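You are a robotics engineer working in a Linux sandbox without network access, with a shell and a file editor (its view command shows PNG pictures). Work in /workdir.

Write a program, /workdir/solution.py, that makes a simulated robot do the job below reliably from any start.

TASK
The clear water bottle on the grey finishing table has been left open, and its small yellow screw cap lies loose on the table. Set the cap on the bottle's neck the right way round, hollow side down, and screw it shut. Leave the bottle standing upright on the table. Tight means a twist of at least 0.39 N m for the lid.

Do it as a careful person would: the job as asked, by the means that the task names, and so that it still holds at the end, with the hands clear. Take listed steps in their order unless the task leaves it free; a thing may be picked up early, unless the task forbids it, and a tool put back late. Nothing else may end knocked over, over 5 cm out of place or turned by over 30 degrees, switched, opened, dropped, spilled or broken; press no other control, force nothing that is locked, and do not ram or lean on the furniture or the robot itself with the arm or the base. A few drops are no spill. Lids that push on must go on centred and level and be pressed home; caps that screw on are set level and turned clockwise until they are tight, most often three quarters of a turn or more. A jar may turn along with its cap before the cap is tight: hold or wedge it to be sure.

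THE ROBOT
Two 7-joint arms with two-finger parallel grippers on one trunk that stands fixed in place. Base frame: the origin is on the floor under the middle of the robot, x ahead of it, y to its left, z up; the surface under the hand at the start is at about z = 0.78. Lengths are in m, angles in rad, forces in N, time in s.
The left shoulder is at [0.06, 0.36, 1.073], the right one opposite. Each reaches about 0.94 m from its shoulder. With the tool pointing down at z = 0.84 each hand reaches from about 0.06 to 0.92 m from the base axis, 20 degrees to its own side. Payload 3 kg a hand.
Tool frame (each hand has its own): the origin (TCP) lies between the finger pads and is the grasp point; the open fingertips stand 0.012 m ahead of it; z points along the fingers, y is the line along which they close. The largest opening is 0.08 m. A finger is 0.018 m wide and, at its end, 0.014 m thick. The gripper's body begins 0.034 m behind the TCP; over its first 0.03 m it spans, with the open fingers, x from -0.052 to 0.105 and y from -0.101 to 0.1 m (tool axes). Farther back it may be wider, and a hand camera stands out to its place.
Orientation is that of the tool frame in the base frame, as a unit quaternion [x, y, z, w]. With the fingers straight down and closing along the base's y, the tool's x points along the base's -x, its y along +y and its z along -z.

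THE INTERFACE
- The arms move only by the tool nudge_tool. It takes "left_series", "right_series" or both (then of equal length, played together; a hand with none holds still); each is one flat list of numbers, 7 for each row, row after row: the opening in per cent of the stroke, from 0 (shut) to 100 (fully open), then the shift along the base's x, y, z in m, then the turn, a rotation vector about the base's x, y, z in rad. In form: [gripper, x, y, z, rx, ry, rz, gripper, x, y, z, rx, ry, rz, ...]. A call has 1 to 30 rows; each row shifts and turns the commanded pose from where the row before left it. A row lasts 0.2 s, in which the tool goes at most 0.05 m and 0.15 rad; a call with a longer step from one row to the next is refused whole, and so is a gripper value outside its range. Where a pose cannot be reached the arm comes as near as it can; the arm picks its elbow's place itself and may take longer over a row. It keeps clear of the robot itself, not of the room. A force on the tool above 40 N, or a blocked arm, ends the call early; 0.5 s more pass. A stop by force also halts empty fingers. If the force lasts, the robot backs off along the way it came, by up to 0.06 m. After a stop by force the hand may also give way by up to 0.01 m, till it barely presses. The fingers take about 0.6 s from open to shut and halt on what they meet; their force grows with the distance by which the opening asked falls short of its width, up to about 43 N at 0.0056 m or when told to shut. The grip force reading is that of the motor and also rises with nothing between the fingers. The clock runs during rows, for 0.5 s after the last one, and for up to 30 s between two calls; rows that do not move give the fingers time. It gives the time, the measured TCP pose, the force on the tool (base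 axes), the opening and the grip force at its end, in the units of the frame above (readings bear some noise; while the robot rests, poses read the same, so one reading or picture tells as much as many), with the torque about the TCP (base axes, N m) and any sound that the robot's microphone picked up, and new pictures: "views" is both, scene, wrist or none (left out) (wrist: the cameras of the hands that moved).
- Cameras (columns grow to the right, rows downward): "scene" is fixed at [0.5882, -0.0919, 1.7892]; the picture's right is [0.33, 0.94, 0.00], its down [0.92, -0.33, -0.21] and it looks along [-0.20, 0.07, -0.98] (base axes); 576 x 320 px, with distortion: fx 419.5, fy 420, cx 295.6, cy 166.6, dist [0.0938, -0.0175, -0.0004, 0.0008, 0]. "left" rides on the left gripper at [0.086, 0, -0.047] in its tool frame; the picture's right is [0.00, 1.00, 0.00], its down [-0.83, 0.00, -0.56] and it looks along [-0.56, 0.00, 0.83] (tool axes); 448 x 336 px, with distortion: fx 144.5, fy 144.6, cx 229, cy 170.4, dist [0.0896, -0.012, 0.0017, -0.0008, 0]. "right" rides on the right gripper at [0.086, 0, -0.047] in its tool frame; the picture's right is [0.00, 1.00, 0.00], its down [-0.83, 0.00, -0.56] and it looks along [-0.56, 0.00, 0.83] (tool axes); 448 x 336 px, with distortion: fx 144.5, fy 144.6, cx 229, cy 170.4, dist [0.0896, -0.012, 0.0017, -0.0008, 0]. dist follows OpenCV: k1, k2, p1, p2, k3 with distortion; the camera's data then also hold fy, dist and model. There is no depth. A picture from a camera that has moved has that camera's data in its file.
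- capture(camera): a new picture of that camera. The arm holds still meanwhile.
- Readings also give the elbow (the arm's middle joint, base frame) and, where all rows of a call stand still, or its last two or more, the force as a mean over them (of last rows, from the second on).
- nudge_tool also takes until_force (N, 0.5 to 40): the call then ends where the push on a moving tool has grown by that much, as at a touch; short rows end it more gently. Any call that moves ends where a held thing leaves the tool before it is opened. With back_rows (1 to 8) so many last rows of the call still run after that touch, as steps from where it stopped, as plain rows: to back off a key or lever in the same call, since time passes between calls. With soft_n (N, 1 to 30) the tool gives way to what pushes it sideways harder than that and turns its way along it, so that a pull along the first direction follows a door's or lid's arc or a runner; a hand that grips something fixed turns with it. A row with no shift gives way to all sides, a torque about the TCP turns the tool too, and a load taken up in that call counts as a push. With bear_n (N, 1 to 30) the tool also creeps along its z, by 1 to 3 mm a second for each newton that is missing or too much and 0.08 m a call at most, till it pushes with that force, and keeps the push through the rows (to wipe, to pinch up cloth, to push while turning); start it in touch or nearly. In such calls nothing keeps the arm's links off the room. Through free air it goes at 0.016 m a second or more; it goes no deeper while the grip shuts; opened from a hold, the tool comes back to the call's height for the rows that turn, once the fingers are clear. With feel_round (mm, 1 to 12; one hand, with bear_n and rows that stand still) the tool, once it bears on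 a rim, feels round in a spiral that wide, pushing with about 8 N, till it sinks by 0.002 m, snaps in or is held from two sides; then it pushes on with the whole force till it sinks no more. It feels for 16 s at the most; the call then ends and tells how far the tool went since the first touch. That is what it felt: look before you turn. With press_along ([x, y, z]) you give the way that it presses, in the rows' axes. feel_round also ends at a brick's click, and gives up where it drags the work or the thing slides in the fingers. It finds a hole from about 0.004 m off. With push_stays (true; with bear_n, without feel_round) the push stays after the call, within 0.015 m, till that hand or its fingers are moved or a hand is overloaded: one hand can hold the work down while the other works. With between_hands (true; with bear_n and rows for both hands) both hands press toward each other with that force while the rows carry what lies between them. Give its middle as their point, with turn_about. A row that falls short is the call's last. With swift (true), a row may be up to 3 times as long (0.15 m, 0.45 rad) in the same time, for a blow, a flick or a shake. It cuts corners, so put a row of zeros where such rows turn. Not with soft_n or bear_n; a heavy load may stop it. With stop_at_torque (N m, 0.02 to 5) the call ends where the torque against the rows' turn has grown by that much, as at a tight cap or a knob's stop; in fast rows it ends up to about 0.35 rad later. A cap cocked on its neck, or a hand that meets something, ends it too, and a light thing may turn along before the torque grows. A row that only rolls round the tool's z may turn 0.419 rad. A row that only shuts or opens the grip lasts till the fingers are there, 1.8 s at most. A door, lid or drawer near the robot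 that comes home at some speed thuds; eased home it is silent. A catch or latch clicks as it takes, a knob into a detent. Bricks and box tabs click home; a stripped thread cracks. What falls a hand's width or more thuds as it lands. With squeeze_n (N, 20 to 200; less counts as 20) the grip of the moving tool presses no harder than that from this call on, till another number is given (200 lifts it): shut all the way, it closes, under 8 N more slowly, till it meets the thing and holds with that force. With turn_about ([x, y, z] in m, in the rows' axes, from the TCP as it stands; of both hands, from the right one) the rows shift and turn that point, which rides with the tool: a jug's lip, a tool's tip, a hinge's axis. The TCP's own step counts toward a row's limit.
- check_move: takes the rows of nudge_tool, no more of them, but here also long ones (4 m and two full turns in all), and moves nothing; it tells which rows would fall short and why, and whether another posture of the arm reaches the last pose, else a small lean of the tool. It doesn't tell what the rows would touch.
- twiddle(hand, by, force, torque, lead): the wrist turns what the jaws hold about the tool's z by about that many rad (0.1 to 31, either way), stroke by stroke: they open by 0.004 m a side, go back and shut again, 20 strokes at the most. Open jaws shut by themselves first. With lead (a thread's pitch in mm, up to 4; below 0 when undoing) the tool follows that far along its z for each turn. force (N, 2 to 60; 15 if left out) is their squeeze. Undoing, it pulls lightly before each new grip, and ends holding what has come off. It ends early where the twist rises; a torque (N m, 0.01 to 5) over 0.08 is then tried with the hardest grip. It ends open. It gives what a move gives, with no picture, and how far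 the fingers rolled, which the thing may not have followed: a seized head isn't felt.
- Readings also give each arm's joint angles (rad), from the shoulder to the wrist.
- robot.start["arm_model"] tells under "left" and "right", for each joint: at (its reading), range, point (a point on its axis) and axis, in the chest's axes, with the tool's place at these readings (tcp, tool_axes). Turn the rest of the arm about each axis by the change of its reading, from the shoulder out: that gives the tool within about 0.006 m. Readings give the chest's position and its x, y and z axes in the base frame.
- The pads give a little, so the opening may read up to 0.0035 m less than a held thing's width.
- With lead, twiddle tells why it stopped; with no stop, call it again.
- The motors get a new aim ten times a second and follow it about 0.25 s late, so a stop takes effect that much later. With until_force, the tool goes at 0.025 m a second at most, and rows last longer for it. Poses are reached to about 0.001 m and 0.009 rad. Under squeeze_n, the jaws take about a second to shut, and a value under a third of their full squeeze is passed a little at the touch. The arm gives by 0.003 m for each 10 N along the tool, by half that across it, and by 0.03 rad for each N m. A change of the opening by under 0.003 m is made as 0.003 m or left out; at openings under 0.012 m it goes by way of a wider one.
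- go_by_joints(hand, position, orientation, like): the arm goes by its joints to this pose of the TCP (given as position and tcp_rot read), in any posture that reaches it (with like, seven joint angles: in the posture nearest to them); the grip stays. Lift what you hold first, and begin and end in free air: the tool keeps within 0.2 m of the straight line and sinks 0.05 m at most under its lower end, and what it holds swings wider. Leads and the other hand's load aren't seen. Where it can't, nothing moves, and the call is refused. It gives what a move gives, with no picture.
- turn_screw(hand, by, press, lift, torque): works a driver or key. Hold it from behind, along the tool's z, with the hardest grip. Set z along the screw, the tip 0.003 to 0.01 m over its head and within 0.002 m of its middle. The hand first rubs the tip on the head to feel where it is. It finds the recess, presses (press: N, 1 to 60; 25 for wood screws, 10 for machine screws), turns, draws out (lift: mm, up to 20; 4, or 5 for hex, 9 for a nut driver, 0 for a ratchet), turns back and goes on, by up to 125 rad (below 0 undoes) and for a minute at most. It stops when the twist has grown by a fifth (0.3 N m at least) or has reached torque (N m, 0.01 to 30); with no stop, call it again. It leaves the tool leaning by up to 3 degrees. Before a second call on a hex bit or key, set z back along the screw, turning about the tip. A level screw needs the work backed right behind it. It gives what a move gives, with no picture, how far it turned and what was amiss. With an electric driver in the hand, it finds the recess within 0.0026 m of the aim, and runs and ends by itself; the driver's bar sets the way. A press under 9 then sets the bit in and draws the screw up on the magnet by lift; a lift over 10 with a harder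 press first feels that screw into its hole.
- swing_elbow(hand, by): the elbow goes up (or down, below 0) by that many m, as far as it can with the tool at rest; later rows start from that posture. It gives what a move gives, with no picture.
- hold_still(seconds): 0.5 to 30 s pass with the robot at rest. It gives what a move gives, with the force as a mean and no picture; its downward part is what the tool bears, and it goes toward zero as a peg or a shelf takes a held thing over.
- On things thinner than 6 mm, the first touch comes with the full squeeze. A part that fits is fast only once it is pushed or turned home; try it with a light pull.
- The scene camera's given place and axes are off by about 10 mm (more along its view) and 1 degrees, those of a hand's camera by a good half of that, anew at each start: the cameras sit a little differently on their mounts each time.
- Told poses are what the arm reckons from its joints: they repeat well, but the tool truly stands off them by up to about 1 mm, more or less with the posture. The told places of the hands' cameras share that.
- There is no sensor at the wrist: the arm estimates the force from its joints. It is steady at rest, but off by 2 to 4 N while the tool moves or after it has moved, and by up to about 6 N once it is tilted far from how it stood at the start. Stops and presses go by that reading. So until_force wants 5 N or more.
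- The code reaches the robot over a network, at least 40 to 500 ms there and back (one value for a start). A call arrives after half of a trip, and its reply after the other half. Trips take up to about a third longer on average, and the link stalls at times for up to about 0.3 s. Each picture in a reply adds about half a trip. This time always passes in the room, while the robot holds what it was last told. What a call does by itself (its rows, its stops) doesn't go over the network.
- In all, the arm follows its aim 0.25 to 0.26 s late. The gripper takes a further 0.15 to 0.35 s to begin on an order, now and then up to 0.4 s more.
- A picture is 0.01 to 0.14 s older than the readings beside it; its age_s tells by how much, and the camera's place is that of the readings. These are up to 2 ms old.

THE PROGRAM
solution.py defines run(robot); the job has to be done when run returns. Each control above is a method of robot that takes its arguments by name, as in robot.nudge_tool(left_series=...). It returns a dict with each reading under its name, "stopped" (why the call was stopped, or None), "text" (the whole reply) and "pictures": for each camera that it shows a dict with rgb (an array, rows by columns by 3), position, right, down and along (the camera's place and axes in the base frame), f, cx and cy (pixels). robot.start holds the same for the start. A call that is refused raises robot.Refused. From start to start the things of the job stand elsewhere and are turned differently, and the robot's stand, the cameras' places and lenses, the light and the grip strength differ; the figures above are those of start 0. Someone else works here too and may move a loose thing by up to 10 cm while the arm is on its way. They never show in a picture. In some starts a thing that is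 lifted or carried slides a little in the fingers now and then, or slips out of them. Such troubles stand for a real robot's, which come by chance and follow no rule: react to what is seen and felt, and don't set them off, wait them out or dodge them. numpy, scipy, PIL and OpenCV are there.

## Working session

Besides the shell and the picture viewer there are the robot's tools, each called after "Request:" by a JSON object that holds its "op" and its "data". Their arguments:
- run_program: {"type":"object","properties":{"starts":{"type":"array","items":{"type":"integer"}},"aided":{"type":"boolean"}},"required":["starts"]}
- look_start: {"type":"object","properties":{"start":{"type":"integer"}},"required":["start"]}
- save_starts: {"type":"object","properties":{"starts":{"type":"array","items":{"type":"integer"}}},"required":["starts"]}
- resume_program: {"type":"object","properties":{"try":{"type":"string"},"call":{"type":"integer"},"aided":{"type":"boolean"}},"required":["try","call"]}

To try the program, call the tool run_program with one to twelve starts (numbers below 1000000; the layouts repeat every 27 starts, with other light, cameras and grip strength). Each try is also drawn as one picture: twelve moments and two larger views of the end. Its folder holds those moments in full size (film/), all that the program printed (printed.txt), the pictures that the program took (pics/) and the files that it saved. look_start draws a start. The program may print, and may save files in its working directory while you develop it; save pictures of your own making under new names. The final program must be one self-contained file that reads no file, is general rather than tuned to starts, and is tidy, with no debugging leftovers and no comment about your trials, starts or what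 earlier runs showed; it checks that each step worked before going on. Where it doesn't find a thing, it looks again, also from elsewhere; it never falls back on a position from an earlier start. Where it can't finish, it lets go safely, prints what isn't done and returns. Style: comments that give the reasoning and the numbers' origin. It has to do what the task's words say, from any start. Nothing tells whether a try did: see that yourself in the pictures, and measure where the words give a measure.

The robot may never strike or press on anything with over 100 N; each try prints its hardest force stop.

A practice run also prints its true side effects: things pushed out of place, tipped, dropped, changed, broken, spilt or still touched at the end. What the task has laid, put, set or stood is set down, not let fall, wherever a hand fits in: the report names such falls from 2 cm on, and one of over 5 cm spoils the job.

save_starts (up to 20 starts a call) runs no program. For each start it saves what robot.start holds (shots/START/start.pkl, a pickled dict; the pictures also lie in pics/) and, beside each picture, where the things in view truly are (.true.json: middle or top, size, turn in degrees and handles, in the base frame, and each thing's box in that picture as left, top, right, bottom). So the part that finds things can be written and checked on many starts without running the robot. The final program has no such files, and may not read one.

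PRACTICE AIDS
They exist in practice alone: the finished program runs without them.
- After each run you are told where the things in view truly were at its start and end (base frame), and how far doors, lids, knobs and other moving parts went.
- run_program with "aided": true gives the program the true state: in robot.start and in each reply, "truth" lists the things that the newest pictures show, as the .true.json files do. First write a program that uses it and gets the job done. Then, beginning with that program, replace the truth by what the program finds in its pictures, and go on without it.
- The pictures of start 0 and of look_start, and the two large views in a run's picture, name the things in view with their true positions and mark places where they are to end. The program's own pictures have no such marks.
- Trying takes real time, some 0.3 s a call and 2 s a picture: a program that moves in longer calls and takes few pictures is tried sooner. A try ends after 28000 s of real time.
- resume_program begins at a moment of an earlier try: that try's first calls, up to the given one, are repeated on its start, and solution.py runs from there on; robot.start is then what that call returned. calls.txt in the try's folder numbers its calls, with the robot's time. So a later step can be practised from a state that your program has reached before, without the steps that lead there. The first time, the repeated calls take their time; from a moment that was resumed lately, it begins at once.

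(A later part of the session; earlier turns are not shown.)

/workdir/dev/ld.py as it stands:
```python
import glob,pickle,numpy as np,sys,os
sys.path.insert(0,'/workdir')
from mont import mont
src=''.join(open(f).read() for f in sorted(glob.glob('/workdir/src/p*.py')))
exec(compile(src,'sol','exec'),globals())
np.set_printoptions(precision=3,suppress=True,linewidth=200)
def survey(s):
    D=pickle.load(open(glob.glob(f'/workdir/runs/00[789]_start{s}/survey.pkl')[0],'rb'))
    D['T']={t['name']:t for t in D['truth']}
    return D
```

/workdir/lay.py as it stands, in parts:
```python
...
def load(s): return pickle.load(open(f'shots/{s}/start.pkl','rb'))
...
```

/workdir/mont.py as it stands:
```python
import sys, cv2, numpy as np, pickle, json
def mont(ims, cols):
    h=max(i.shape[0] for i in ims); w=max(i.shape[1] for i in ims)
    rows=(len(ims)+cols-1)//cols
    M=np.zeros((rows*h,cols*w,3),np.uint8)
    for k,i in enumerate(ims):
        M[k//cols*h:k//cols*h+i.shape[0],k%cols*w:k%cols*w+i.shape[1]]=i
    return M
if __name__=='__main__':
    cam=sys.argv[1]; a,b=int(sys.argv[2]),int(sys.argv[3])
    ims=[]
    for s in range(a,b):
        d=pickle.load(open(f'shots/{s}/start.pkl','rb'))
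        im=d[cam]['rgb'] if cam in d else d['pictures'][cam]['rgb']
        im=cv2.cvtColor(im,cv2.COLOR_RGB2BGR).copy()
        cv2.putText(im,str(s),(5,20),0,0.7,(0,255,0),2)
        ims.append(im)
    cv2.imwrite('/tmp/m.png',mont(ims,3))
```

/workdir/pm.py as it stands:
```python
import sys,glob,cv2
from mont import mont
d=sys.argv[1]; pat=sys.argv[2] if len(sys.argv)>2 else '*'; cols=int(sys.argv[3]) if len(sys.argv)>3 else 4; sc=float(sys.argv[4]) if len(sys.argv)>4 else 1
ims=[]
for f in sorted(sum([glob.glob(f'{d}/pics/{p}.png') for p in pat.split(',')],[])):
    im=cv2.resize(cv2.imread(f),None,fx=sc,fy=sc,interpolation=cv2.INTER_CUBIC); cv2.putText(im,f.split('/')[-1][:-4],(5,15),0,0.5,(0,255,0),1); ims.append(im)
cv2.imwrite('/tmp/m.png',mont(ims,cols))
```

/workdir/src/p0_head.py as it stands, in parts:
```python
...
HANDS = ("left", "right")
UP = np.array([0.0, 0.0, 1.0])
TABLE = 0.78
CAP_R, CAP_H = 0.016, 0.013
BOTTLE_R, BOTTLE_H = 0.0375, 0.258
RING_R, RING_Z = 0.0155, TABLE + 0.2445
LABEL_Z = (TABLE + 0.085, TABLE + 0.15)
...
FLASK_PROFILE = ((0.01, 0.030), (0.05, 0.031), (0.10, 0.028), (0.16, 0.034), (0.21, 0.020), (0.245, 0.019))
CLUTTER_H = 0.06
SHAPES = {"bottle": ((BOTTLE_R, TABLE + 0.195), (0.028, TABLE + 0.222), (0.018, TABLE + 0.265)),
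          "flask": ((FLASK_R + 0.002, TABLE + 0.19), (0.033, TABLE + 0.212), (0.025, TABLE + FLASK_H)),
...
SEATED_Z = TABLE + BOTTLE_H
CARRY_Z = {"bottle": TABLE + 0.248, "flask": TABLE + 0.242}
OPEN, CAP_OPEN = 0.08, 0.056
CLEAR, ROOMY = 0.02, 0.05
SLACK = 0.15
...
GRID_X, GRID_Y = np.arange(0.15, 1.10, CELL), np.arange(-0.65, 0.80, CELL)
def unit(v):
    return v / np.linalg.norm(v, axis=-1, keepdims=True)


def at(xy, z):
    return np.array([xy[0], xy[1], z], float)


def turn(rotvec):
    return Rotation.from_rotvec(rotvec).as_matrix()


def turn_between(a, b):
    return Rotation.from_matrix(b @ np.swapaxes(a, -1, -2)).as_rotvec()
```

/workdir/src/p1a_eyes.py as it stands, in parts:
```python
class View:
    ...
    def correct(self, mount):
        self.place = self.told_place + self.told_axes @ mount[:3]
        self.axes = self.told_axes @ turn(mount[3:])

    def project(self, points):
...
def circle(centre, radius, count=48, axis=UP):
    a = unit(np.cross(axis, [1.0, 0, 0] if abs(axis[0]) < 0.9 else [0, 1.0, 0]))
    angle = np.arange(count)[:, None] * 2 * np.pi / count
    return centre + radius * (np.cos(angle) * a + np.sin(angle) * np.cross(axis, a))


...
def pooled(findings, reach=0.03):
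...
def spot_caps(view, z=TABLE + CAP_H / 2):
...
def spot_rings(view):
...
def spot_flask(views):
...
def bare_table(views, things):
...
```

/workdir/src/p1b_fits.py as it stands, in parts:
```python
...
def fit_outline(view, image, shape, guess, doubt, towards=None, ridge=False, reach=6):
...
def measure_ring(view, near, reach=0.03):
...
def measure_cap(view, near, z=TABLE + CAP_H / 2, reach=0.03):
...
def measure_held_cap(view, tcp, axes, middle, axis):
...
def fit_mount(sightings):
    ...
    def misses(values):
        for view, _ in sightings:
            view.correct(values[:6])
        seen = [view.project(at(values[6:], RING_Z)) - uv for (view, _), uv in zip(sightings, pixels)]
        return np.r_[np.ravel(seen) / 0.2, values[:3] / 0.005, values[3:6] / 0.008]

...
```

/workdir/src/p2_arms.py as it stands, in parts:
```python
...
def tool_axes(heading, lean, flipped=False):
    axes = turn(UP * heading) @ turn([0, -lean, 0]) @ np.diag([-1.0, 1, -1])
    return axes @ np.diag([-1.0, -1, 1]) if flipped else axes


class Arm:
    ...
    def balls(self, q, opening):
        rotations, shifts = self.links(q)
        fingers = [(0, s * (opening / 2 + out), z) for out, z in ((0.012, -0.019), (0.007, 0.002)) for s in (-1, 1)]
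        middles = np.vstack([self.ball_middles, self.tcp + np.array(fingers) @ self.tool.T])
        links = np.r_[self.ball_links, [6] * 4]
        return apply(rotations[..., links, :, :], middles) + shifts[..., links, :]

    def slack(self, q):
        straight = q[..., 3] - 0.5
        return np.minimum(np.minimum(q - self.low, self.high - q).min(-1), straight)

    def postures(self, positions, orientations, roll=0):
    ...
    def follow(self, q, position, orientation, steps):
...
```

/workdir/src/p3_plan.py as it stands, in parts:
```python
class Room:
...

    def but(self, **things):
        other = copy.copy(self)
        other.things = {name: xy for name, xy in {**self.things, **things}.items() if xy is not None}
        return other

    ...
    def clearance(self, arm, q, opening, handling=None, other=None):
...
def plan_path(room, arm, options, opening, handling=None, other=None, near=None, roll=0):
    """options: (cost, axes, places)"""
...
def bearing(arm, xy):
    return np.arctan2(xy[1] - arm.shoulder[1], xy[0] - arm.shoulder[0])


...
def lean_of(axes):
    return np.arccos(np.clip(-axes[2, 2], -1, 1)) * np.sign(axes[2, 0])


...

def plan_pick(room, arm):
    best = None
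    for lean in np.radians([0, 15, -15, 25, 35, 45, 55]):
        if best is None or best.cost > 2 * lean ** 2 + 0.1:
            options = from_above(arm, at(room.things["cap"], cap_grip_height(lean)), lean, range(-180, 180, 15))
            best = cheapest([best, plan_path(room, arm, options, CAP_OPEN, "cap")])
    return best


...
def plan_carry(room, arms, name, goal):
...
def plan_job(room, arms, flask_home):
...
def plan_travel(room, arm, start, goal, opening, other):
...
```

View /tmp/m.png

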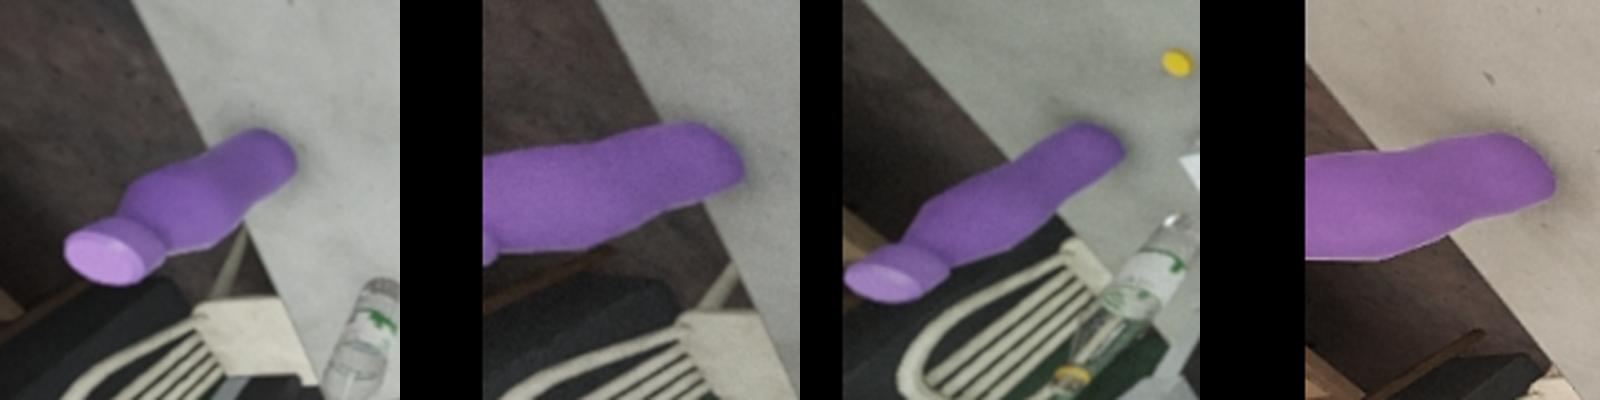

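```bash
cd /workdir && python - <<'E'
s=open('src/p0_head.py').read()
s=s.replace("CLUTTER_H = 0.06\n","""FLASK_OUTLINE = ((0.003, 0.031), (0.02, 0.035), (0.05, 0.0345), (0.135, 0.036), (0.152, 0.037), (0.17, 0.036),
                 (0.225, 0.022), (0.245, 0.0215), (0.252, 0.019))
CLUTTER_H = 0.06
""").replace('"flask": TABLE + 0.242','"flask": TABLE + 0.24')
open('src/p0_head.py','w').write(s)
E
cat > src/p4_body.py <<'E'


class Trouble(Exception):
    pass


class Body:
    def __init__(self, robot):
        self.robot = robot
        self.now = robot.start
        self.arms = {hand: Arm(hand, robot.start) for hand in HANDS}
        self.opening = {hand: min(robot.start[hand + "_width"], OPEN) for hand in HANDS}
        self.mounts = {}
        self.trail = {hand: [] for hand in HANDS}

    def call(self, control, **arguments):
        try:
            self.now = getattr(self.robot, control)(**arguments)
        except self.robot.Refused as refusal:
            raise Trouble(f"{control} was refused: {refusal}") from None
        return self.now

    def pose(self, hand):
        return np.array(self.now[hand + "_position"]), Rotation.from_quat(self.now[hand + "_tcp_rot"]).as_matrix()

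    def joints(self, hand):
        return np.array(self.now[hand + "_joint angles"])

    def width(self, hand):
        return self.now[hand + "_width"]

    def look(self, camera):
        view = View(camera, self.robot.capture(camera=camera)["pictures"][camera])
        view.correct(self.mounts.get(camera, np.zeros(6)))
        return view

    def rows(self, hand, steps, **options):
        grip = 100 * self.opening[hand] / OPEN
        series = [float(value) for step in steps for value in (grip, *step)]
        return self.call("nudge_tool", **{hand + "_series": series}, **options)["stopped"]

    def jaws(self, hand, opening, squeeze=200):
        self.opening[hand] = opening
        self.rows(hand, np.zeros((2, 6)), squeeze_n=squeeze)
        return self.width(hand)

    def move(self, hand, position, axes=None, speed=0.15):
        here, axes_now = self.pose(hand)
        whole = np.r_[position - here, turn_between(axes_now, axes_now if axes is None else axes)]
        count = int(1.6 * max(np.linalg.norm(whole[:3]) / (0.2 * speed), np.linalg.norm(whole[3:]) / 0.14)) + 1
        shares = np.diff(1 - np.cos(np.linspace(0, np.pi, count + 1))) / 2
        for first in range(0, count, 30):
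            stopped = self.rows(hand, np.outer(shares[first:first + 30], whole))
            if stopped:
                raise Trouble(f"the {hand} hand was stopped: {stopped}")
        if np.linalg.norm(self.pose(hand)[0] - position) > 0.006:
            raise Trouble(f"the {hand} hand fell short of its aim")

    def advance(self, hand, position, axes=None, speed=0.15):
        self.trail[hand].append(self.pose(hand)[0])
        self.move(hand, position, axes, speed)

    def withdraw(self, hand):
        while self.trail[hand]:
            self.move(hand, self.trail[hand].pop(), speed=0.1)

    def travel(self, hand, goal, room):
        arm, other = self.arms[hand], self.arms[HANDS[hand == "left"]]
        obstacle = other.balls(self.joints(other.hand), OPEN), other.radii
        for _ in range(20):
            q = self.joints(hand)
            if np.abs(goal - q).max() < 0.08:
                return
            way = plan_travel(room, arm, q, goal, OPEN, obstacle)
            if way is None:
                break
            hops = np.ceil(np.abs(way[0] - q).max() / 0.7)
            like = q + (way[0] - q) / hops
            position, axes = arm.pose(like)
            stopped = self.call("go_by_joints", hand=hand, position=position.tolist(), like=like.tolist(),
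                                orientation=Rotation.from_matrix(axes).as_quat().tolist())["stopped"]
            if stopped:
                raise Trouble(f"the {hand} arm was stopped: {stopped}")
            if hops == 1 and len(way) == 1 and np.abs(goal - self.joints(hand)).max() < 0.25:
                return
        raise Trouble(f"the {hand} arm found no way to its next posture")

    def go_to(self, hand, position, axes, room):
        path = plan_path(room, self.arms[hand], [(0, axes, [position])], OPEN)
        if path is None:
            raise Trouble(f"the {hand} arm has no clear posture at {np.round(position, 2)}")
        self.travel(hand, path.postures[0], room)
E
cat > src/p5_job.py <<'E'


class Job:
    def __init__(self, robot):
        self.body = Body(robot)
        self.room = Room.unknown()
        self.views = [View(camera, picture) for camera, picture in robot.start["pictures"].items()]
        self.flask_home = None
        self.capped = self.tight = False

    def park(self, hand):
        side = self.body.arms[hand].side
        self.body.withdraw(hand)
        self.body.go_to(hand, np.array([0.42, 0.38 * side, 1.25]), tool_axes(-0.7 * side, 0), self.room)

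    def survey(self):
        body = self.body
        for x, y, z in SURVEY_PLACES:
            for hand in HANDS:
                body.go_to(hand, np.array([x, y * body.arms[hand].side, z]), tool_axes(0, 0), Room.unknown())
                self.views.append(body.look(hand))
        self.read_views()
        for hand in HANDS:
            self.park(hand)

    def read_views(self):
        for view in self.views:
            view.correct(self.body.mounts.get(view.camera, np.zeros(6)))
        rings = pooled([found for view in self.views for found in spot_rings(view)])
        caps = pooled([found for view in self.views for found in spot_caps(view)])
        things = {"bottle": rings[0][0], "cap": caps[0][0], "flask": spot_flask(self.views)}
        self.room = Room(*bare_table([view for view in self.views if view.camera != "scene"], things), things)

    def calibrate(self, hand):
        body, arm = self.body, self.body.arms[hand]
        path = plan_sighting(self.room, arm)
        if path is None:
            raise Trouble(f"the {hand} camera cannot get near the bottle")
        body.jaws(hand, OPEN)
        body.travel(hand, path.postures[-1], self.room)
        ring, sightings = self.room.things["bottle"], []
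        for back, aside, roll in SIGHTINGS:
            axes = path.axes @ turn([0, 0, roll])
            position = at(ring, RING_Z) + 0.02 * UP - axes @ [aside, 0, back]
            steps, reached = arm.follow(body.joints(hand)[None], position, axes, 8)
            if reached.all() and arm.slack(steps).min() > SLACK and self.room.clearance(arm, steps, OPEN).min() > CLEAR:
                body.move(hand, position, axes)
                view = body.look(hand)
                found = measure_ring(view, ring)
                if found is not None:
                    sightings.append((view, found))
        self.park(hand)
        if len(sightings) < 5:
            raise Trouble(f"the {hand} camera saw the bottle's ring too seldom")
        mount, ring, miss = fit_mount(sightings)
        if miss > 1:
            raise Trouble(f"the {hand} camera's sightings of the ring disagree")
        body.mounts[hand] = mount
        self.room = self.room.but(bottle=ring)

    def approach(self, path, name, measure):
        body = self.body
        body.travel(path.hand, path.postures[-1], self.room)
        body.advance(path.hand, path.places[-2], path.axes)
        found = measure(body.look(path.hand), self.room.things[name])
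        if found is None:
            raise Trouble(f"the {name} is not where it was")
        self.room = self.room.but(**{name: found})
        if np.linalg.norm(found - path.places[-4, :2]) > 0.012:
            raise Trouble(f"the {name} stands elsewhere than planned")
        return found

    def carry(self, name, path):
        body, hand, z = self.body, path.hand, CARRY_Z[name]
        body.jaws(hand, OPEN)
        place = at(self.approach(path, name, measure_ring if name == "bottle" else measure_flask), z)
        body.advance(hand, place + 0.02 * UP, path.axes)
        body.advance(hand, place, path.axes, speed=0.06)
        width = body.jaws(hand, 0, squeeze=40)
        if abs(width - CARRY_WIDTH[name]) > 0.006:
            raise Trouble(f"the {name} is not between the fingers")
        goal = path.places[0]
        body.move(hand, place + 0.008 * UP, speed=0.03)
        body.trail[hand] = []
        body.move(hand, goal + 0.008 * UP, path.axes, speed=0.07)
        body.move(hand, goal, speed=0.02)
        body.jaws(hand, OPEN)
        self.room = self.room.but(**{name: goal[:2]})
        body.move(hand, path.places[1])
        self.park(hand)

    def set_cap(self, pick, seat):
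        body, hand = self.body, pick.hand
        body.jaws(hand, CAP_OPEN)
        cap = at(self.approach(pick, "cap", measure_cap), TABLE + CAP_H / 2)
        place = at(cap, pick.places[0, 2])
        body.advance(hand, place + 0.02 * UP, pick.axes)
        body.advance(hand, place, pick.axes, speed=0.05)
        if abs(body.jaws(hand, 0, squeeze=30) - 2 * CAP_R) > 0.004:
            raise Trouble("the cap is not between the fingers")
        tcp, axes = body.pose(hand)
        middle, axis = axes.T @ (cap - tcp) * [1, 0, 1], axes.T @ UP
        first = measure_held_cap(body.look(hand), tcp, axes, middle, axis)
        self.room = self.room.but(cap=None)
        body.withdraw(hand)

        ring = self.approach(seat, "bottle", measure_ring)
        again = measure_held_cap(body.look(hand), *body.pose(hand), middle, axis)
        print("held", middle, first, again)
        place = at(ring, SEATED_Z) - seat.axes @ middle
        body.advance(hand, place + 0.02 * UP, seat.axes)
        body.advance(hand, place + 0.011 * UP, seat.axes, speed=0.05)
        body.move(hand, place + 0.011 * UP, seat.axes)
        body.rows(hand, [[0, 0, -0.002, 0, 0, 0]] * 8, until_force=6)
        print("seat", body.pose(hand)[0] - place, body.now[hand + "_force"], body.now["stopped"])
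        if body.pose(hand)[0][2] - place[2] > 0.003:
            body.rows(hand, np.zeros((3, 6)), bear_n=8, feel_round=5, press_along=[0, 0, -1])
            print("felt", body.pose(hand)[0] - place, body.now["text"][-300:])
        if abs(body.pose(hand)[0][2] - place[2]) > 0.003:
            raise Trouble("the cap did not sink onto the neck")
        body.jaws(hand, CAP_OPEN)
        self.capped = True
        self.park(hand)

    def screw(self, hold, screw):
        body, holder, hand = self.body, hold.hand, screw.hand
        body.jaws(holder, OPEN)
        body.travel(holder, hold.postures[-1], self.room)
        shift = at(self.room.things["bottle"] - screw.places[0, :2], 0)
        body.advance(holder, hold.places[1] + shift, hold.axes)
        body.look(holder)
        body.advance(holder, hold.places[0] + shift, hold.axes, speed=0.05)
        if abs(body.jaws(holder, 0, squeeze=30) - 2 * BOTTLE_R) > 0.006:
            raise Trouble("the bottle is not between the fingers")
        body.jaws(hand, CAP_OPEN)
        neck = self.approach(screw, "bottle", lambda view, near: measure_cap(view, near, SEATED_Z))
        body.advance(hand, at(neck, screw.places[1, 2]), screw.axes)
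        body.advance(hand, at(neck, screw.places[0, 2]), screw.axes, speed=0.05)
        reply = body.call("twiddle", hand=hand, by=12, force=15, torque=0.45, lead=3.5)
        print(reply["text"][-400:])
        body.jaws(hand, 0)
        for _ in range(14):
            body.rows(hand, [[0, 0, 0, 0, 0, -0.025], [0] * 6, [0] * 6])
            print("tw", body.now[hand + "_wrist_torque"][2], body.now[holder + "_wrist_torque"][2], body.joints(hand)[6])
        self.tight = True
        body.jaws(hand, CAP_OPEN)
        self.park(hand)
        body.jaws(holder, OPEN)
        self.park(holder)

    def work(self):
        self.survey()
        for hand in HANDS:
            self.calibrate(hand)
        ring = self.room.things["bottle"]
        self.read_views()
        self.room = self.room.but(bottle=ring)
        self.flask_home = self.room.things["flask"]
        while not self.tight:
            paths = plan_job(self.room, self.body.arms, self.flask_home).paths
            if "flask" in paths:
                self.carry("flask", paths["flask"])
            elif "bottle" in paths:
                self.carry("bottle", paths["bottle"])
            elif "pick" in paths:
                self.set_cap(paths["pick"], paths["seat"])
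            else:
                self.screw(paths["hold"], paths["screw"])
        if np.linalg.norm(self.room.things["flask"] - self.flask_home) > 0.02:
            self.carry("flask", plan_carry(self.room, self.body.arms, "flask", self.flask_home))


def run(robot):
    Job(robot).work()
E
python - <<'E'
s=open('/workdir/src/p0_head.py').read()
s=s.replace("OPEN, CAP_OPEN","""CARRY_WIDTH = {"bottle": 0.029, "flask": 0.043}
SURVEY_PLACES = ((0.42, 0.21, 1.22), (0.66, 0.21, 1.2))
SIGHTINGS = ((0.15, 0, 0), (0.15, 0, 1), (0.06, -0.04, 1), (0.06, 0.07, 0.4), (0.05, 0, 0), (0.06, -0.04, -0.4),
             (0.06, 0.06, -1), (0.15, 0, -1))
OPEN, CAP_OPEN""")
open('/workdir/src/p0_head.py','w').write(s)
s=open('/workdir/src/p3_plan.py').read()
s=s.replace('''    def but(self''','''    @classmethod
    def unknown(cls):
        ahead = np.broadcast_to(GRID_X[:, None] > 0.25, (len(GRID_X), len(GRID_Y)))
        return cls(~ahead, ahead, {}, TABLE + BOTTLE_H + 0.014)

    def but(self''')
s=s.replace('''def plan_pick(''','''def plan_sighting(room, arm):
    ring, options = at(room.things["bottle"], RING_Z), []
    for lean in np.radians([0, 20, 40, 60]):
        for swing in np.radians([-30, 0, 30]):
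            axes = tool_axes(bearing(arm, ring) + swing, lean, lean > 0)
            near, far = (ring + 0.02 * UP - back * axes[:, 2] for back in (0.05, 0.15))
            options.append((lean ** 2, axes, [near, near + 0.04 * unit(at(ring - arm.shoulder, 0)), near, far]))
    return plan_path(room, arm, options, OPEN, roll=1.2)


def plan_pick(''')
open('/workdir/src/p3_plan.py','w').write(s)
E
cat > dev/hook.py <<'E'


# ---- dev hook (not part of the solution) ----
import pickle, traceback, time as _time
np.set_printoptions(precision=4, suppress=True, linewidth=200)
_LOG = []; _TRUE = {}; _NAMES = {"water bottle": "bottle", "drink flask": "flask", "lid": "cap"}
def _note(r, tag):
    for t in r.get("truth", []) or []:
        n = _NAMES.get(t["name"])
        if n:
            c = np.array(t["centre"])
            if n in _TRUE and np.linalg.norm(c - _TRUE[n][0]) > 0.02 and not (n == "cap" and c[2] > 0.86):
                print(f"   ## {n} {_TRUE[n][0]} -> {c} tilt {t['tilt']} at {tag}")
            _TRUE[n] = (c, t["tilt"], t["yaw"])
class _Spy:
    def __init__(s, robot): s._r = robot; s.start = robot.start; s.Refused = robot.Refused; s.n = 0; s.t = 0; _note(robot.start, "start")
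    def __getattr__(s, name):
        def f(**k):
            r = getattr(s._r, name)(**k); s.n += 1; s.t = r.get("time", s.t)
            _note(r, f"call {s.n} t={s.t}")
            if r.get("stopped") and "until_force" not in k: print(f"   ## call {s.n} {name} stopped: {r['stopped']}")
            for l in r.get("text", "").split("\n"):
                if "sound" in l or "hear" in l: print(f"   ## call {s.n} {l}")
            if name == "capture": _LOG.append(dict(kind="pic", n=s.n, cam=k["camera"], pic=r["pictures"][k["camera"]], true=dict(_TRUE), step=_STEP[0]))
            else: _LOG.append(dict(kind=name, n=s.n, args=k, r={a: b for a, b in r.items() if a != "pictures"}, step=_STEP[0]))
            return r
        return f
_STEP = [""]; _SPY = [None]
def _wrap_step(cls, name):
    g = getattr(cls, name)
    def f(self, *a, **k):
        d = " ".join(f"{x.hand} {x.clearance * 1e3:.0f}mm lean {np.degrees(lean_of(x.axes)):.0f}" if isinstance(x, Path) else str(x) for x in a)
        _STEP[0] = name + " " + d
        print(f"> [{_SPY[0].n} t={_SPY[0].t:.0f}] {name} {d}")
        return g(self, *a, **k)
    setattr(cls, name, f)
for _n in ("survey", "calibrate", "carry", "set_cap", "screw"): _wrap_step(Job, _n)
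def _wrap_measure(name, thing):
    g = globals()[name]
    def f(view, *a, **k):
        view.fit = None; r = g(view, *a, **k)
        if r is None or not _STEP[0].startswith("calib"):
            err = "" if r is None or thing not in _TRUE else f"err {np.round((r - _TRUE[thing][0][:2]) * 1e3, 1)}mm"
            print(f"   {name} #{_SPY[0].n} {r} {err} {view.fit and (view.fit.values[2:], round(view.fit.support, 2))}")
        return r
    globals()[name] = f
_wrap_measure("measure_ring", "bottle"); _wrap_measure("measure_cap", "cap"); _wrap_measure("measure_flask", "flask")
_fit_mount = fit_mount
def fit_mount(s):
    r = _fit_mount(s); print(f"   mount n={len(s)} {np.round(r[0] * 1e3, 1)} miss {r[2]:.2f}px", np.round((r[1] - _TRUE["bottle"][0][:2]) * 1e3, 1) if "bottle" in _TRUE else ""); return r
_run = run
def run(robot):
    _SPY[0] = _Spy(robot)
    try: _run(_SPY[0])
    except Exception: print(traceback.format_exc()[-700:])
    print(f"end: {_SPY[0].n} calls t={_SPY[0].t:.0f}")
    pickle.dump(dict(log=_LOG, start=robot.start), open("log.pkl", "wb"))
E
cat > mk.sh <<'E'
#!/bin/sh
cd /workdir; cat src/p*.py > solution.py; [ "$1" = final ] || cat dev/hook.py >> solution.py; python -m py_compile solution.py && python -m pyflakes solution.py 2>/dev/null; wc -l solution.py
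E
chmod +x mk.sh; ./mk.sh
```

```text
1060 solution.py
```

Request:
{"op": "run_program", "data": {"starts": [0], "aided": true}}

```text
start 0: the program ran to its end; ended at 134 s after 96 calls; force stops 0; side effects: water bottle is still touched; picture: runs/010_start0/film.png
truly, at the start (base frame, m): water bottle middle [0.592, -0.098, 0.909], turned 159.0 degrees; drink flask middle [0.317, -0.127, 0.906], turned -94.0 degrees; statement stack middle [0.698, 0.107, 0.825], turned -90.0 degrees
truly, at the end (base frame, m): water bottle middle [0.593, -0.098, 0.909], turned 159.0 degrees; lid middle [0.592, -0.098, 1.038], turned -63.0 degrees; statement stack middle [0.698, 0.107, 0.825], turned -90.0 degrees; statement stack middle [0.698, 0.107, 0.795], turned -94.0 degrees; drink flask middle [0.317, -0.127, 0.906], turned -94.0 degrees
> [0 t=0] survey 
> [14 t=18] calibrate left
   mount n=7 [ -1.8  -3.4 -15.    6.9   1.6  -1.7] miss 0.18px [0.6 0.2]
> [34 t=43] calibrate right
   mount n=8 [-2.3 -2.7 -8.  -0.6 -5.8  5.4] miss 0.18px [-0.1  0.1]
> [55 t=67] set_cap left 50mm lean 0 left 120mm lean 0
   measure_cap #60 [0.4415 0.0348] err [-0.5  0.8]mm (array([-0.001]), np.float64(0.96))
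   ## cap [0.441 0.035 0.806] -> [0.439 0.032 0.852] tilt 0 at call 66 t=85.5
   measure_ring #71 [ 0.5923 -0.0975] err [0.3 0.5]mm (array([0.0151]), np.float64(1.0))
held [ 0.0005 -0.      0.0078] [-0.0049  0.0115  0.0172] [-0.0043  0.0115  0.0551]
seat [-0.0002 -0.0004 -0.0002] [0.4, 1.0, 1.2] stopped in row 8 (left hand): the force on the tool changed by as much as was asked; the commanded pose now lies on the row's line, as far along as the tool got
> [83 t=111] screw right 48mm lean -90 left 120mm lean 0
   measure_cap #96 None  (array([-0.0015]), np.float64(1.0))
Traceback (most recent call last):
  File "solution.py", line 1057, in run
    try: _run(_SPY[0])
         ~~~~^^^^^^^^^
  File "solution.py", line 1003, in run
    Job(robot).work()
    ~~~~~~~~~~~~~~~^^
  File "solution.py", line 997, in work
    self.screw(paths["hold"], paths["screw"])
    ~~~~~~~~~~^^^^^^^^^^^^^^^^^^^^^^^^^^^^^^^
  File "solution.py", line 1038, in f
    return g(self, *a, **k)
  File "solution.py", line 965, in screw
    neck = self.approach(screw, "bottle", lambda view, near: measure_cap(view, near, SEATED_Z))
  File "solution.py", line 896, in approach
    raise Trouble(f"the {name} is not where it was")
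<run_path>.Trouble: the bottle is not where it was

end: 96 calls t=134
```

```bash
cd /workdir/dev && cat >> ld.py <<'E'
def log(run):
    return pickle.load(open(glob.glob(f'/workdir/runs/{run}/log.pkl')[0],'rb'))
E
cat > t11.py <<'E'
from ld import *
import ld
for run in sys.argv[1:]:
  L=log(run)['log']
  for h in HANDS:
    P=[e for e in L if e['kind']=='pic' and e['step']=='calibrate '+h]
    if not P: continue
    b=P[0]['true']['bottle'][0][:2]
    S=[]
    for e in P:
        v=View(h,e['pic']); r=measure_ring(v,b)
        if r is not None: S.append((v,v.project(at(r,RING_Z)),v.fit.values[2]/np.linalg.norm(v.place-at(r,RING_Z))))
    def res(x):
        out=[]
        for v,uv,ang in S:
            v.correct(x[:6]); out+=list((v.project(x[6:9])-uv)/.2)+[(x[9]/np.linalg.norm(v.place-x[6:9])-ang)*144/.1]
        return np.r_[out,x[:3]/.01,x[3:6]/.01]
    f=least_squares(res,np.r_[np.zeros(6),b,RING_Z,RING_R],x_scale=.01)
    sd=np.sqrt(np.diag(np.linalg.inv(f.jac.T@f.jac)))
    print(run,h,len(S),np.round((f.x-np.r_[np.zeros(6),b,0,0])*1e3,1),'sd',np.round(sd*1e3,1)[[2,8,9]],'rms',np.sqrt(np.mean(f.fun[:-6]**2)).round(2))
E
python t11.py 010_start0; cd ..; python pm.py runs/010_start0 '*' 7 0.6
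```

```text
010_start0 left 7 [  -2.    -8.5   -7.9    5.2    1.8   -1.5    0.6    0.1 1016.    14.9] sd [8.2 9.8 0.1] rms 0.96
010_start0 right 8 [  -2.3   -4.3   -6.1   -3.4   -5.8    5.5   -0.1    0.1 1022.6   15. ] sd [7.4 8.9 0.1] rms 1.16
```

View /tmp/m.png

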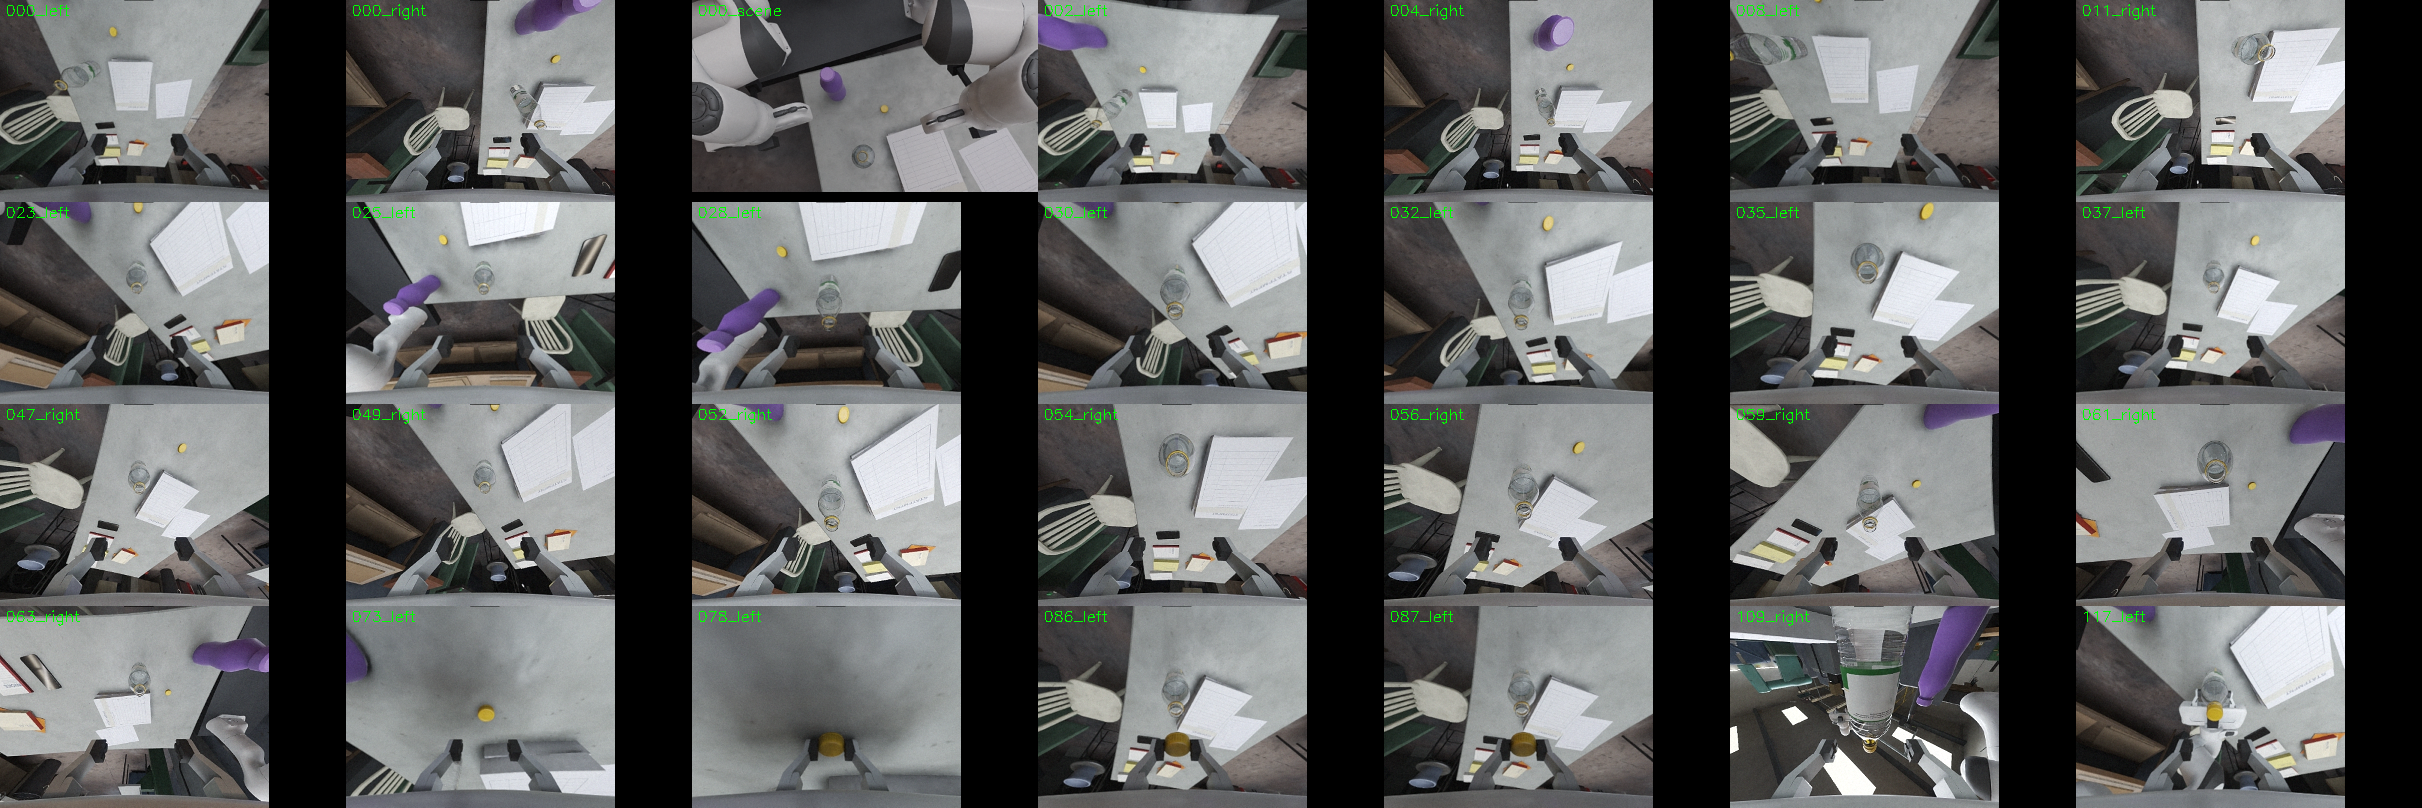

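```bash
cd /workdir/dev && cat >> ld.py <<'E'
def mounts(L):
    M={}
    for h in HANDS:
        P=[e for e in L if e['kind']=='pic' and e['step']=='calibrate '+h]
        if not P: continue
        b=P[0]['true']['bottle'][0][:2]; S=[]
        for e in P:
            v=View(h,e['pic']); r=measure_ring(v,b)
            if r is not None: S.append((v,r))
        if len(S)>4: M[h]=fit_mount(S)[0]
    return M
def last_read(L,e):
    return [x for x in L if x['kind']!='pic' and x['n']<e['n']][-1]['r']
E
cat > t12.py <<'E'
from ld import *
ims=[]
for run in sys.argv[1:]:
  L=log(run)['log']; M=mounts(L)
  for e in L:
    if e['kind']=='pic' and e['step'].startswith(('set_cap','screw')) and e['cam'] in M:
        v=View(e['cam'],e['pic']); v.correct(M[e['cam']]); c=e['true']['cap'][0]
        def shape(x): return np.vstack([circle(at(x,c[2]+s*x[3]/2),x[2],120) for s in(-1,1)])
        f=fit_outline(v,v.yellow,shape,[c[0],c[1],CAP_R,CAP_H],[.003,.003,.002,.002],reach=8)
        print(run,e['n'],e['cam'],c,np.round((f.values-[c[0],c[1],0,0])*1e3,2),f.support,'range',np.linalg.norm(v.place-c).round(3))
        u=v.project(c).astype(int); a=cv2.resize(np.ascontiguousarray(e['pic']['rgb'][u[1]-35:u[1]+35,u[0]-35:u[0]+35,::-1]),None,fx=5,fy=5,interpolation=cv2.INTER_CUBIC)
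        for p in (v.project(shape(f.values))[::3]-u+35+.5)*5-.5: cv2.circle(a,tuple(np.round(p).astype(int)),1,(255,0,0),-1)
        ims.append(a)
cv2.imwrite('/tmp/m.png',mont(ims,6))
print([t for x in L if x['kind']!='pic' for t in x['r'].get('truth',[]) if t['name']=='lid'][:1])
E
python t12.py 010_start0
```

```text
010_start0 60 left [0.442 0.034 0.786] [-0.41  0.83 14.68 12.59] 0.9791666666666666 range 0.163
010_start0 64 left [0.442 0.035 0.787] [-1.48  1.12 14.4  12.79] 0.8958333333333334 range 0.116
010_start0 71 left [ 0.592 -0.097  1.103] [-0.7   0.51 14.83 11.92] 1.0 range 0.116
010_start0 72 left [ 0.592 -0.097  1.103] [-1.06  0.5  14.75 11.85] 1.0 range 0.116
010_start0 89 right [ 0.592 -0.098  1.038] [-0.37 -2.31 12.56 12.54] 0.7083333333333334 range 0.228
010_start0 96 left [ 0.593 -0.098  1.038] [-1.67  1.44 14.18 16.42] 0.9583333333333334 range 0.162
[{'name': 'lid', 'centre': [0.442, 0.034, 0.786], 'size': [0.032, 0.032, 0.013], 'yaw': -94.0, 'tilt': 0, 'foot_top_z': [0.78, 0.793]}]
```

View /tmp/m.png

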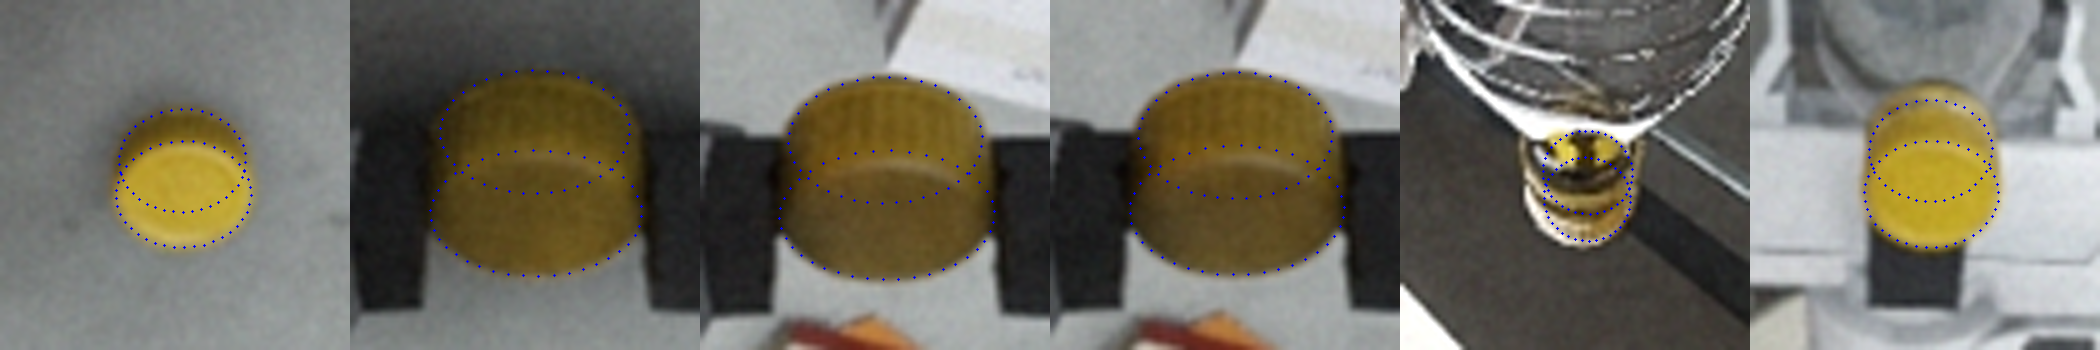

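```bash
cd /workdir && sed -i 's/^CAP_R, CAP_H = .*/CAP_R, CAP_H = 0.0148, 0.0125/; s/^RING_R, RING_Z = 0.0155/RING_R, RING_Z = 0.015/' src/p0_head.py && sed -i 's|values\[:3\] / 0.005, values\[3:6\] / 0.008|values[:3] / 0.008, values[3:6] / 0.008|' src/p1b_fits.py && sed -i 's/traceback.format_exc()\[-700:\]/traceback.format_exc()[-260:]/' dev/hook.py && ./mk.sh
```

```text
1060 solution.py
```

Request:
{"op": "run_program", "data": {"starts": [0,8,12,17], "aided": true}}

```text
start 0: the program ran to its end; ended at 202 s after 126 calls; force stops 0; side effects: none; picture: runs/011_start0/film.png
truly, at the start (base frame, m): water bottle middle [0.592, -0.098, 0.909], turned 159.0 degrees; drink flask middle [0.317, -0.127, 0.906], turned -94.0 degrees; statement stack middle [0.698, 0.107, 0.825], turned -90.0 degrees
truly, at the end (base frame, m): water bottle middle [0.593, -0.098, 0.909], turned 152.0 degrees; lid middle [0.593, -0.098, 1.035], turned 19.0 degrees
> [0 t=0] survey 
> [14 t=17] calibrate left
   mount n=7 [ -2.2  -3.5 -14.7   6.7   3.2  -1.9] miss 0.19px [0.6 0.2]
> [34 t=42] calibrate right
   mount n=8 [-3.  -2.6 -7.6 -1.  -1.7  1.6] miss 0.22px [0.1 0.2]
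> [55 t=66] set_cap left 49mm lean 0 left 120mm lean 0
   measure_cap #60 [0.4412 0.0351] err [-0.8  1.1]mm (array([-0.0001]), np.float64(0.98))
   ## cap [0.442 0.035 0.787] -> [0.441 0.036 0.807] tilt 0 at call 65 t=83.5
   ## cap [0.441 0.036 0.807] -> [0.441 0.032 0.852] tilt 0 at call 66 t=84.9
   measure_ring #71 [ 0.5919 -0.0976] err [-0.1  0.4]mm (array([0.0148]), np.float64(1.0))
held [0.0003 0.     0.0079] [-0.0009  0.0086 -0.0246] [-0.0008  0.0086  0.0121]
seat [-0.0002 -0.0003 -0.0003] [0.4, 1.2, 0.6] stopped in row 8 (left hand): the force on the tool changed by as much as was asked; the commanded pose now lies on the row's line, as far along as the tool got
> [83 t=110] screw right 48mm lean -90 left 120mm lean 0
   measure_cap #96 [ 0.5932 -0.0983] err [ 0.2 -0.3]mm (array([-0.0006]), np.float64(1.0))
   ## call 99 twiddle stopped: the twist at the wrist rose to the torque asked for
67, -1.46]
right_wrist_torque: [0.41, 0.27, 0.13]
right_width: 0.072
right_grasp_force: 24.3
right_joint angles: [-0.192, 0.991, 0.438, 1.365, 0.81, 1.902, -2.297]
right_elbow: [0.3661, -0.3841, 1.1839]
chest position: [0.0001, 0.0001, 1.073]
chest axes: [[1.0, 0.0, 0.0], [0.0, 1.0, 0.0], [0.0, 0.0, 1.0]]
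fingers rolled: 4.171
strokes: 4
stopped: the twist at the wrist rose to the torque asked for
tw 0.35 -0.11 -0.469
tw 0.68 -0.33 -0.489
tw 0.75 -0.32 -0.51
tw 0.52 -0.31 -0.534
tw 0.49 -0.26 -0.564
tw 0.51 -0.36 -0.579
tw 0.64 -0.42 -0.604
tw 0.62 -0.41 -0.63
tw 0.7 -0.41 -0.651
tw 0.57 -0.38 -0.674
tw 0.58 -0.39 -0.7
tw 0.39 -0.4 -0.728
tw 0.52 -0.4 -0.752
tw 0.68 -0.68 -0.768
end: 126 calls t=202

start 8: the program ran to its end; ended at 165 s after 96 calls; force stops 0; side effects: purple bottle was pushed out of place; water bottle/cap is still touched; picture: runs/011_start8/film.png
truly, at the start (base frame, m): water bottle middle [0.582, 0.002, 0.909], turned -25.0 degrees; drink flask middle [0.668, 0.146, 0.906], turned -173.0 degrees
truly, at the end (base frame, m): water bottle middle [0.581, -0.001, 0.909], turned -25.0 degrees; lid middle [0.58, -0.004, 1.045], turned 127.0 degrees; drink flask middle [0.883, 0.267, 0.906], turned -169.0 degrees
> [0 t=0] survey 
> [14 t=18] calibrate left
   mount n=8 [-2.9  7.9 -0.6  1.  -8.5 -0.5] miss 0.13px [ 0.1 -0.2]
> [36 t=47] calibrate right
   mount n=8 [ 7.3  0.5 10.1  4.3  0.1 -5.8] miss 0.31px [ 0.3 -0.3]
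> [57 t=72] carry flask left 61mm lean 20
   measure_flask #63 [0.6662 0.1455] err [-1.8 -0.5]mm (array([0.0024]), np.float64(1.0))
   ## flask [0.668 0.146 0.914] -> [0.882 0.266 0.913] tilt 0 at call 68 t=104.6
> [74 t=115] set_cap left 36mm lean -15 left 118mm lean -15
   measure_cap #79 [0.8443 0.0971] err [-0.7  1.1]mm (array([-0.0001]), np.float64(1.0))
   ## cap [0.844 0.097 0.805] -> [0.833 0.104 0.851] tilt 0 at call 85 t=133.2
   measure_ring #90 [0.582  0.0014] err [-0.  -0.6]mm (array([0.015]), np.float64(1.0))
held [ 0.0028 -0.      0.0093] [ 0.001   0.0103 -0.0223] [0.003  0.0085 0.0021]
seat [ 0.0008 -0.0002  0.0064] [0.1, 0.6, 0.7] stopped in row 6 (left hand): the force on the tool changed by as much as was asked; the commanded pose now lies on the row's line, as far along as the tool got
felt [-0.0015 -0.0047  0.0069] 1, 1.559, -0.731]
right_elbow: [-0.0521, -0.3622, 1.3799]
left joints allow a turn about the tool's z of: [2.618, -3.84]
the left tool went since the first touch: [-0.0023, -0.0044, 0.0005]
chest position: [-0.0003, -0.0, 1.0731]
chest axes: [[1.0, 0.0, 0.0001], [0.0, 1.0, 0.0], [-0.0001, 0.0, 1.0]]
~~~~~~~~~^^^^^^^^^^^^^^^^^^^^^^^^^^^^^^
  File "solution.py", line 1038, in f
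    return g(self, *a, **k)
  File "solution.py", line 949, in set_cap
    raise Trouble("the cap did not sink onto the neck")
<run_path>.Trouble: the cap did not sink onto the neck

end: 96 calls t=165

start 12: the program ran to its end; ended at 133 s after 76 calls; force stops 0; side effects: water bottle was pushed out of place; water bottle is still touched; picture: runs/011_start12/film.png
truly, at the start (base frame, m): water bottle middle [0.855, -0.043, 0.909], turned 91.0 degrees; drink flask middle [0.639, 0.233, 0.906], turned -141.0 degrees
truly, at the end (base frame, m): water bottle middle [0.767, -0.027, 0.911], turned 96.0 degrees; drink flask middle [0.639, 0.233, 0.906], turned -141.0 degrees; statement stack middle [1.021, 0.171, 0.825], turned -137.0 degrees; lid middle [0.795, 0.31, 0.786], turned -141.0 degrees; statement stack middle [1.021, 0.171, 0.795], turned -141.0 degrees
> [0 t=0] survey 
> [17 t=22] calibrate left
   mount n=7 [ 3.8 -3.3 -0.3  5.1  3.7  6.3] miss 0.26px [ 0.6 -0.1]
> [38 t=50] calibrate right
   mount n=8 [-2.1 -5.2  0.7  6.4  4.1  4.6] miss 0.20px [1.3 0.3]
> [63 t=82] carry bottle left 102mm lean 40
   measure_ring #70 [ 0.8553 -0.0431] err [ 0.3 -0.1]mm (array([0.0152]), np.float64(1.0))
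   ## bottle [ 0.856 -0.043  0.909] -> [ 0.768 -0.027  0.911] tilt 17 at call 75 t=131.4
ion.py", line 915, in carry
    body.move(hand, goal, speed=0.02)
    ~~~~~~~~~^^^^^^^^^^^^^^^^^^^^^^^^
  File "solution.py", line 794, in move
    raise Trouble(f"the {hand} hand fell short of its aim")
<run_path>.Trouble: the left hand fell short of its aim

end: 76 calls t=133

start 17: the program ran to its end; ended at 20 s after 14 calls; force stops 0; side effects: none; picture: runs/011_start17/film.png
truly, at the start (base frame, m): water bottle middle [0.819, -0.171, 0.909], turned -154.0 degrees; drink flask middle [0.713, 0.012, 0.906], turned -129.0 degrees
truly, at the end (base frame, m): water bottle middle [0.819, -0.171, 0.909], turned -154.0 degrees
> [0 t=0] survey 
> [14 t=20] calibrate left
~~~~~~~~~~~~^^^^^^
  File "solution.py", line 1038, in f
    return g(self, *a, **k)
  File "solution.py", line 867, in calibrate
    raise Trouble(f"the {hand} camera cannot get near the bottle")
<run_path>.Trouble: the left camera cannot get near the bottle

end: 14 calls t=20
```

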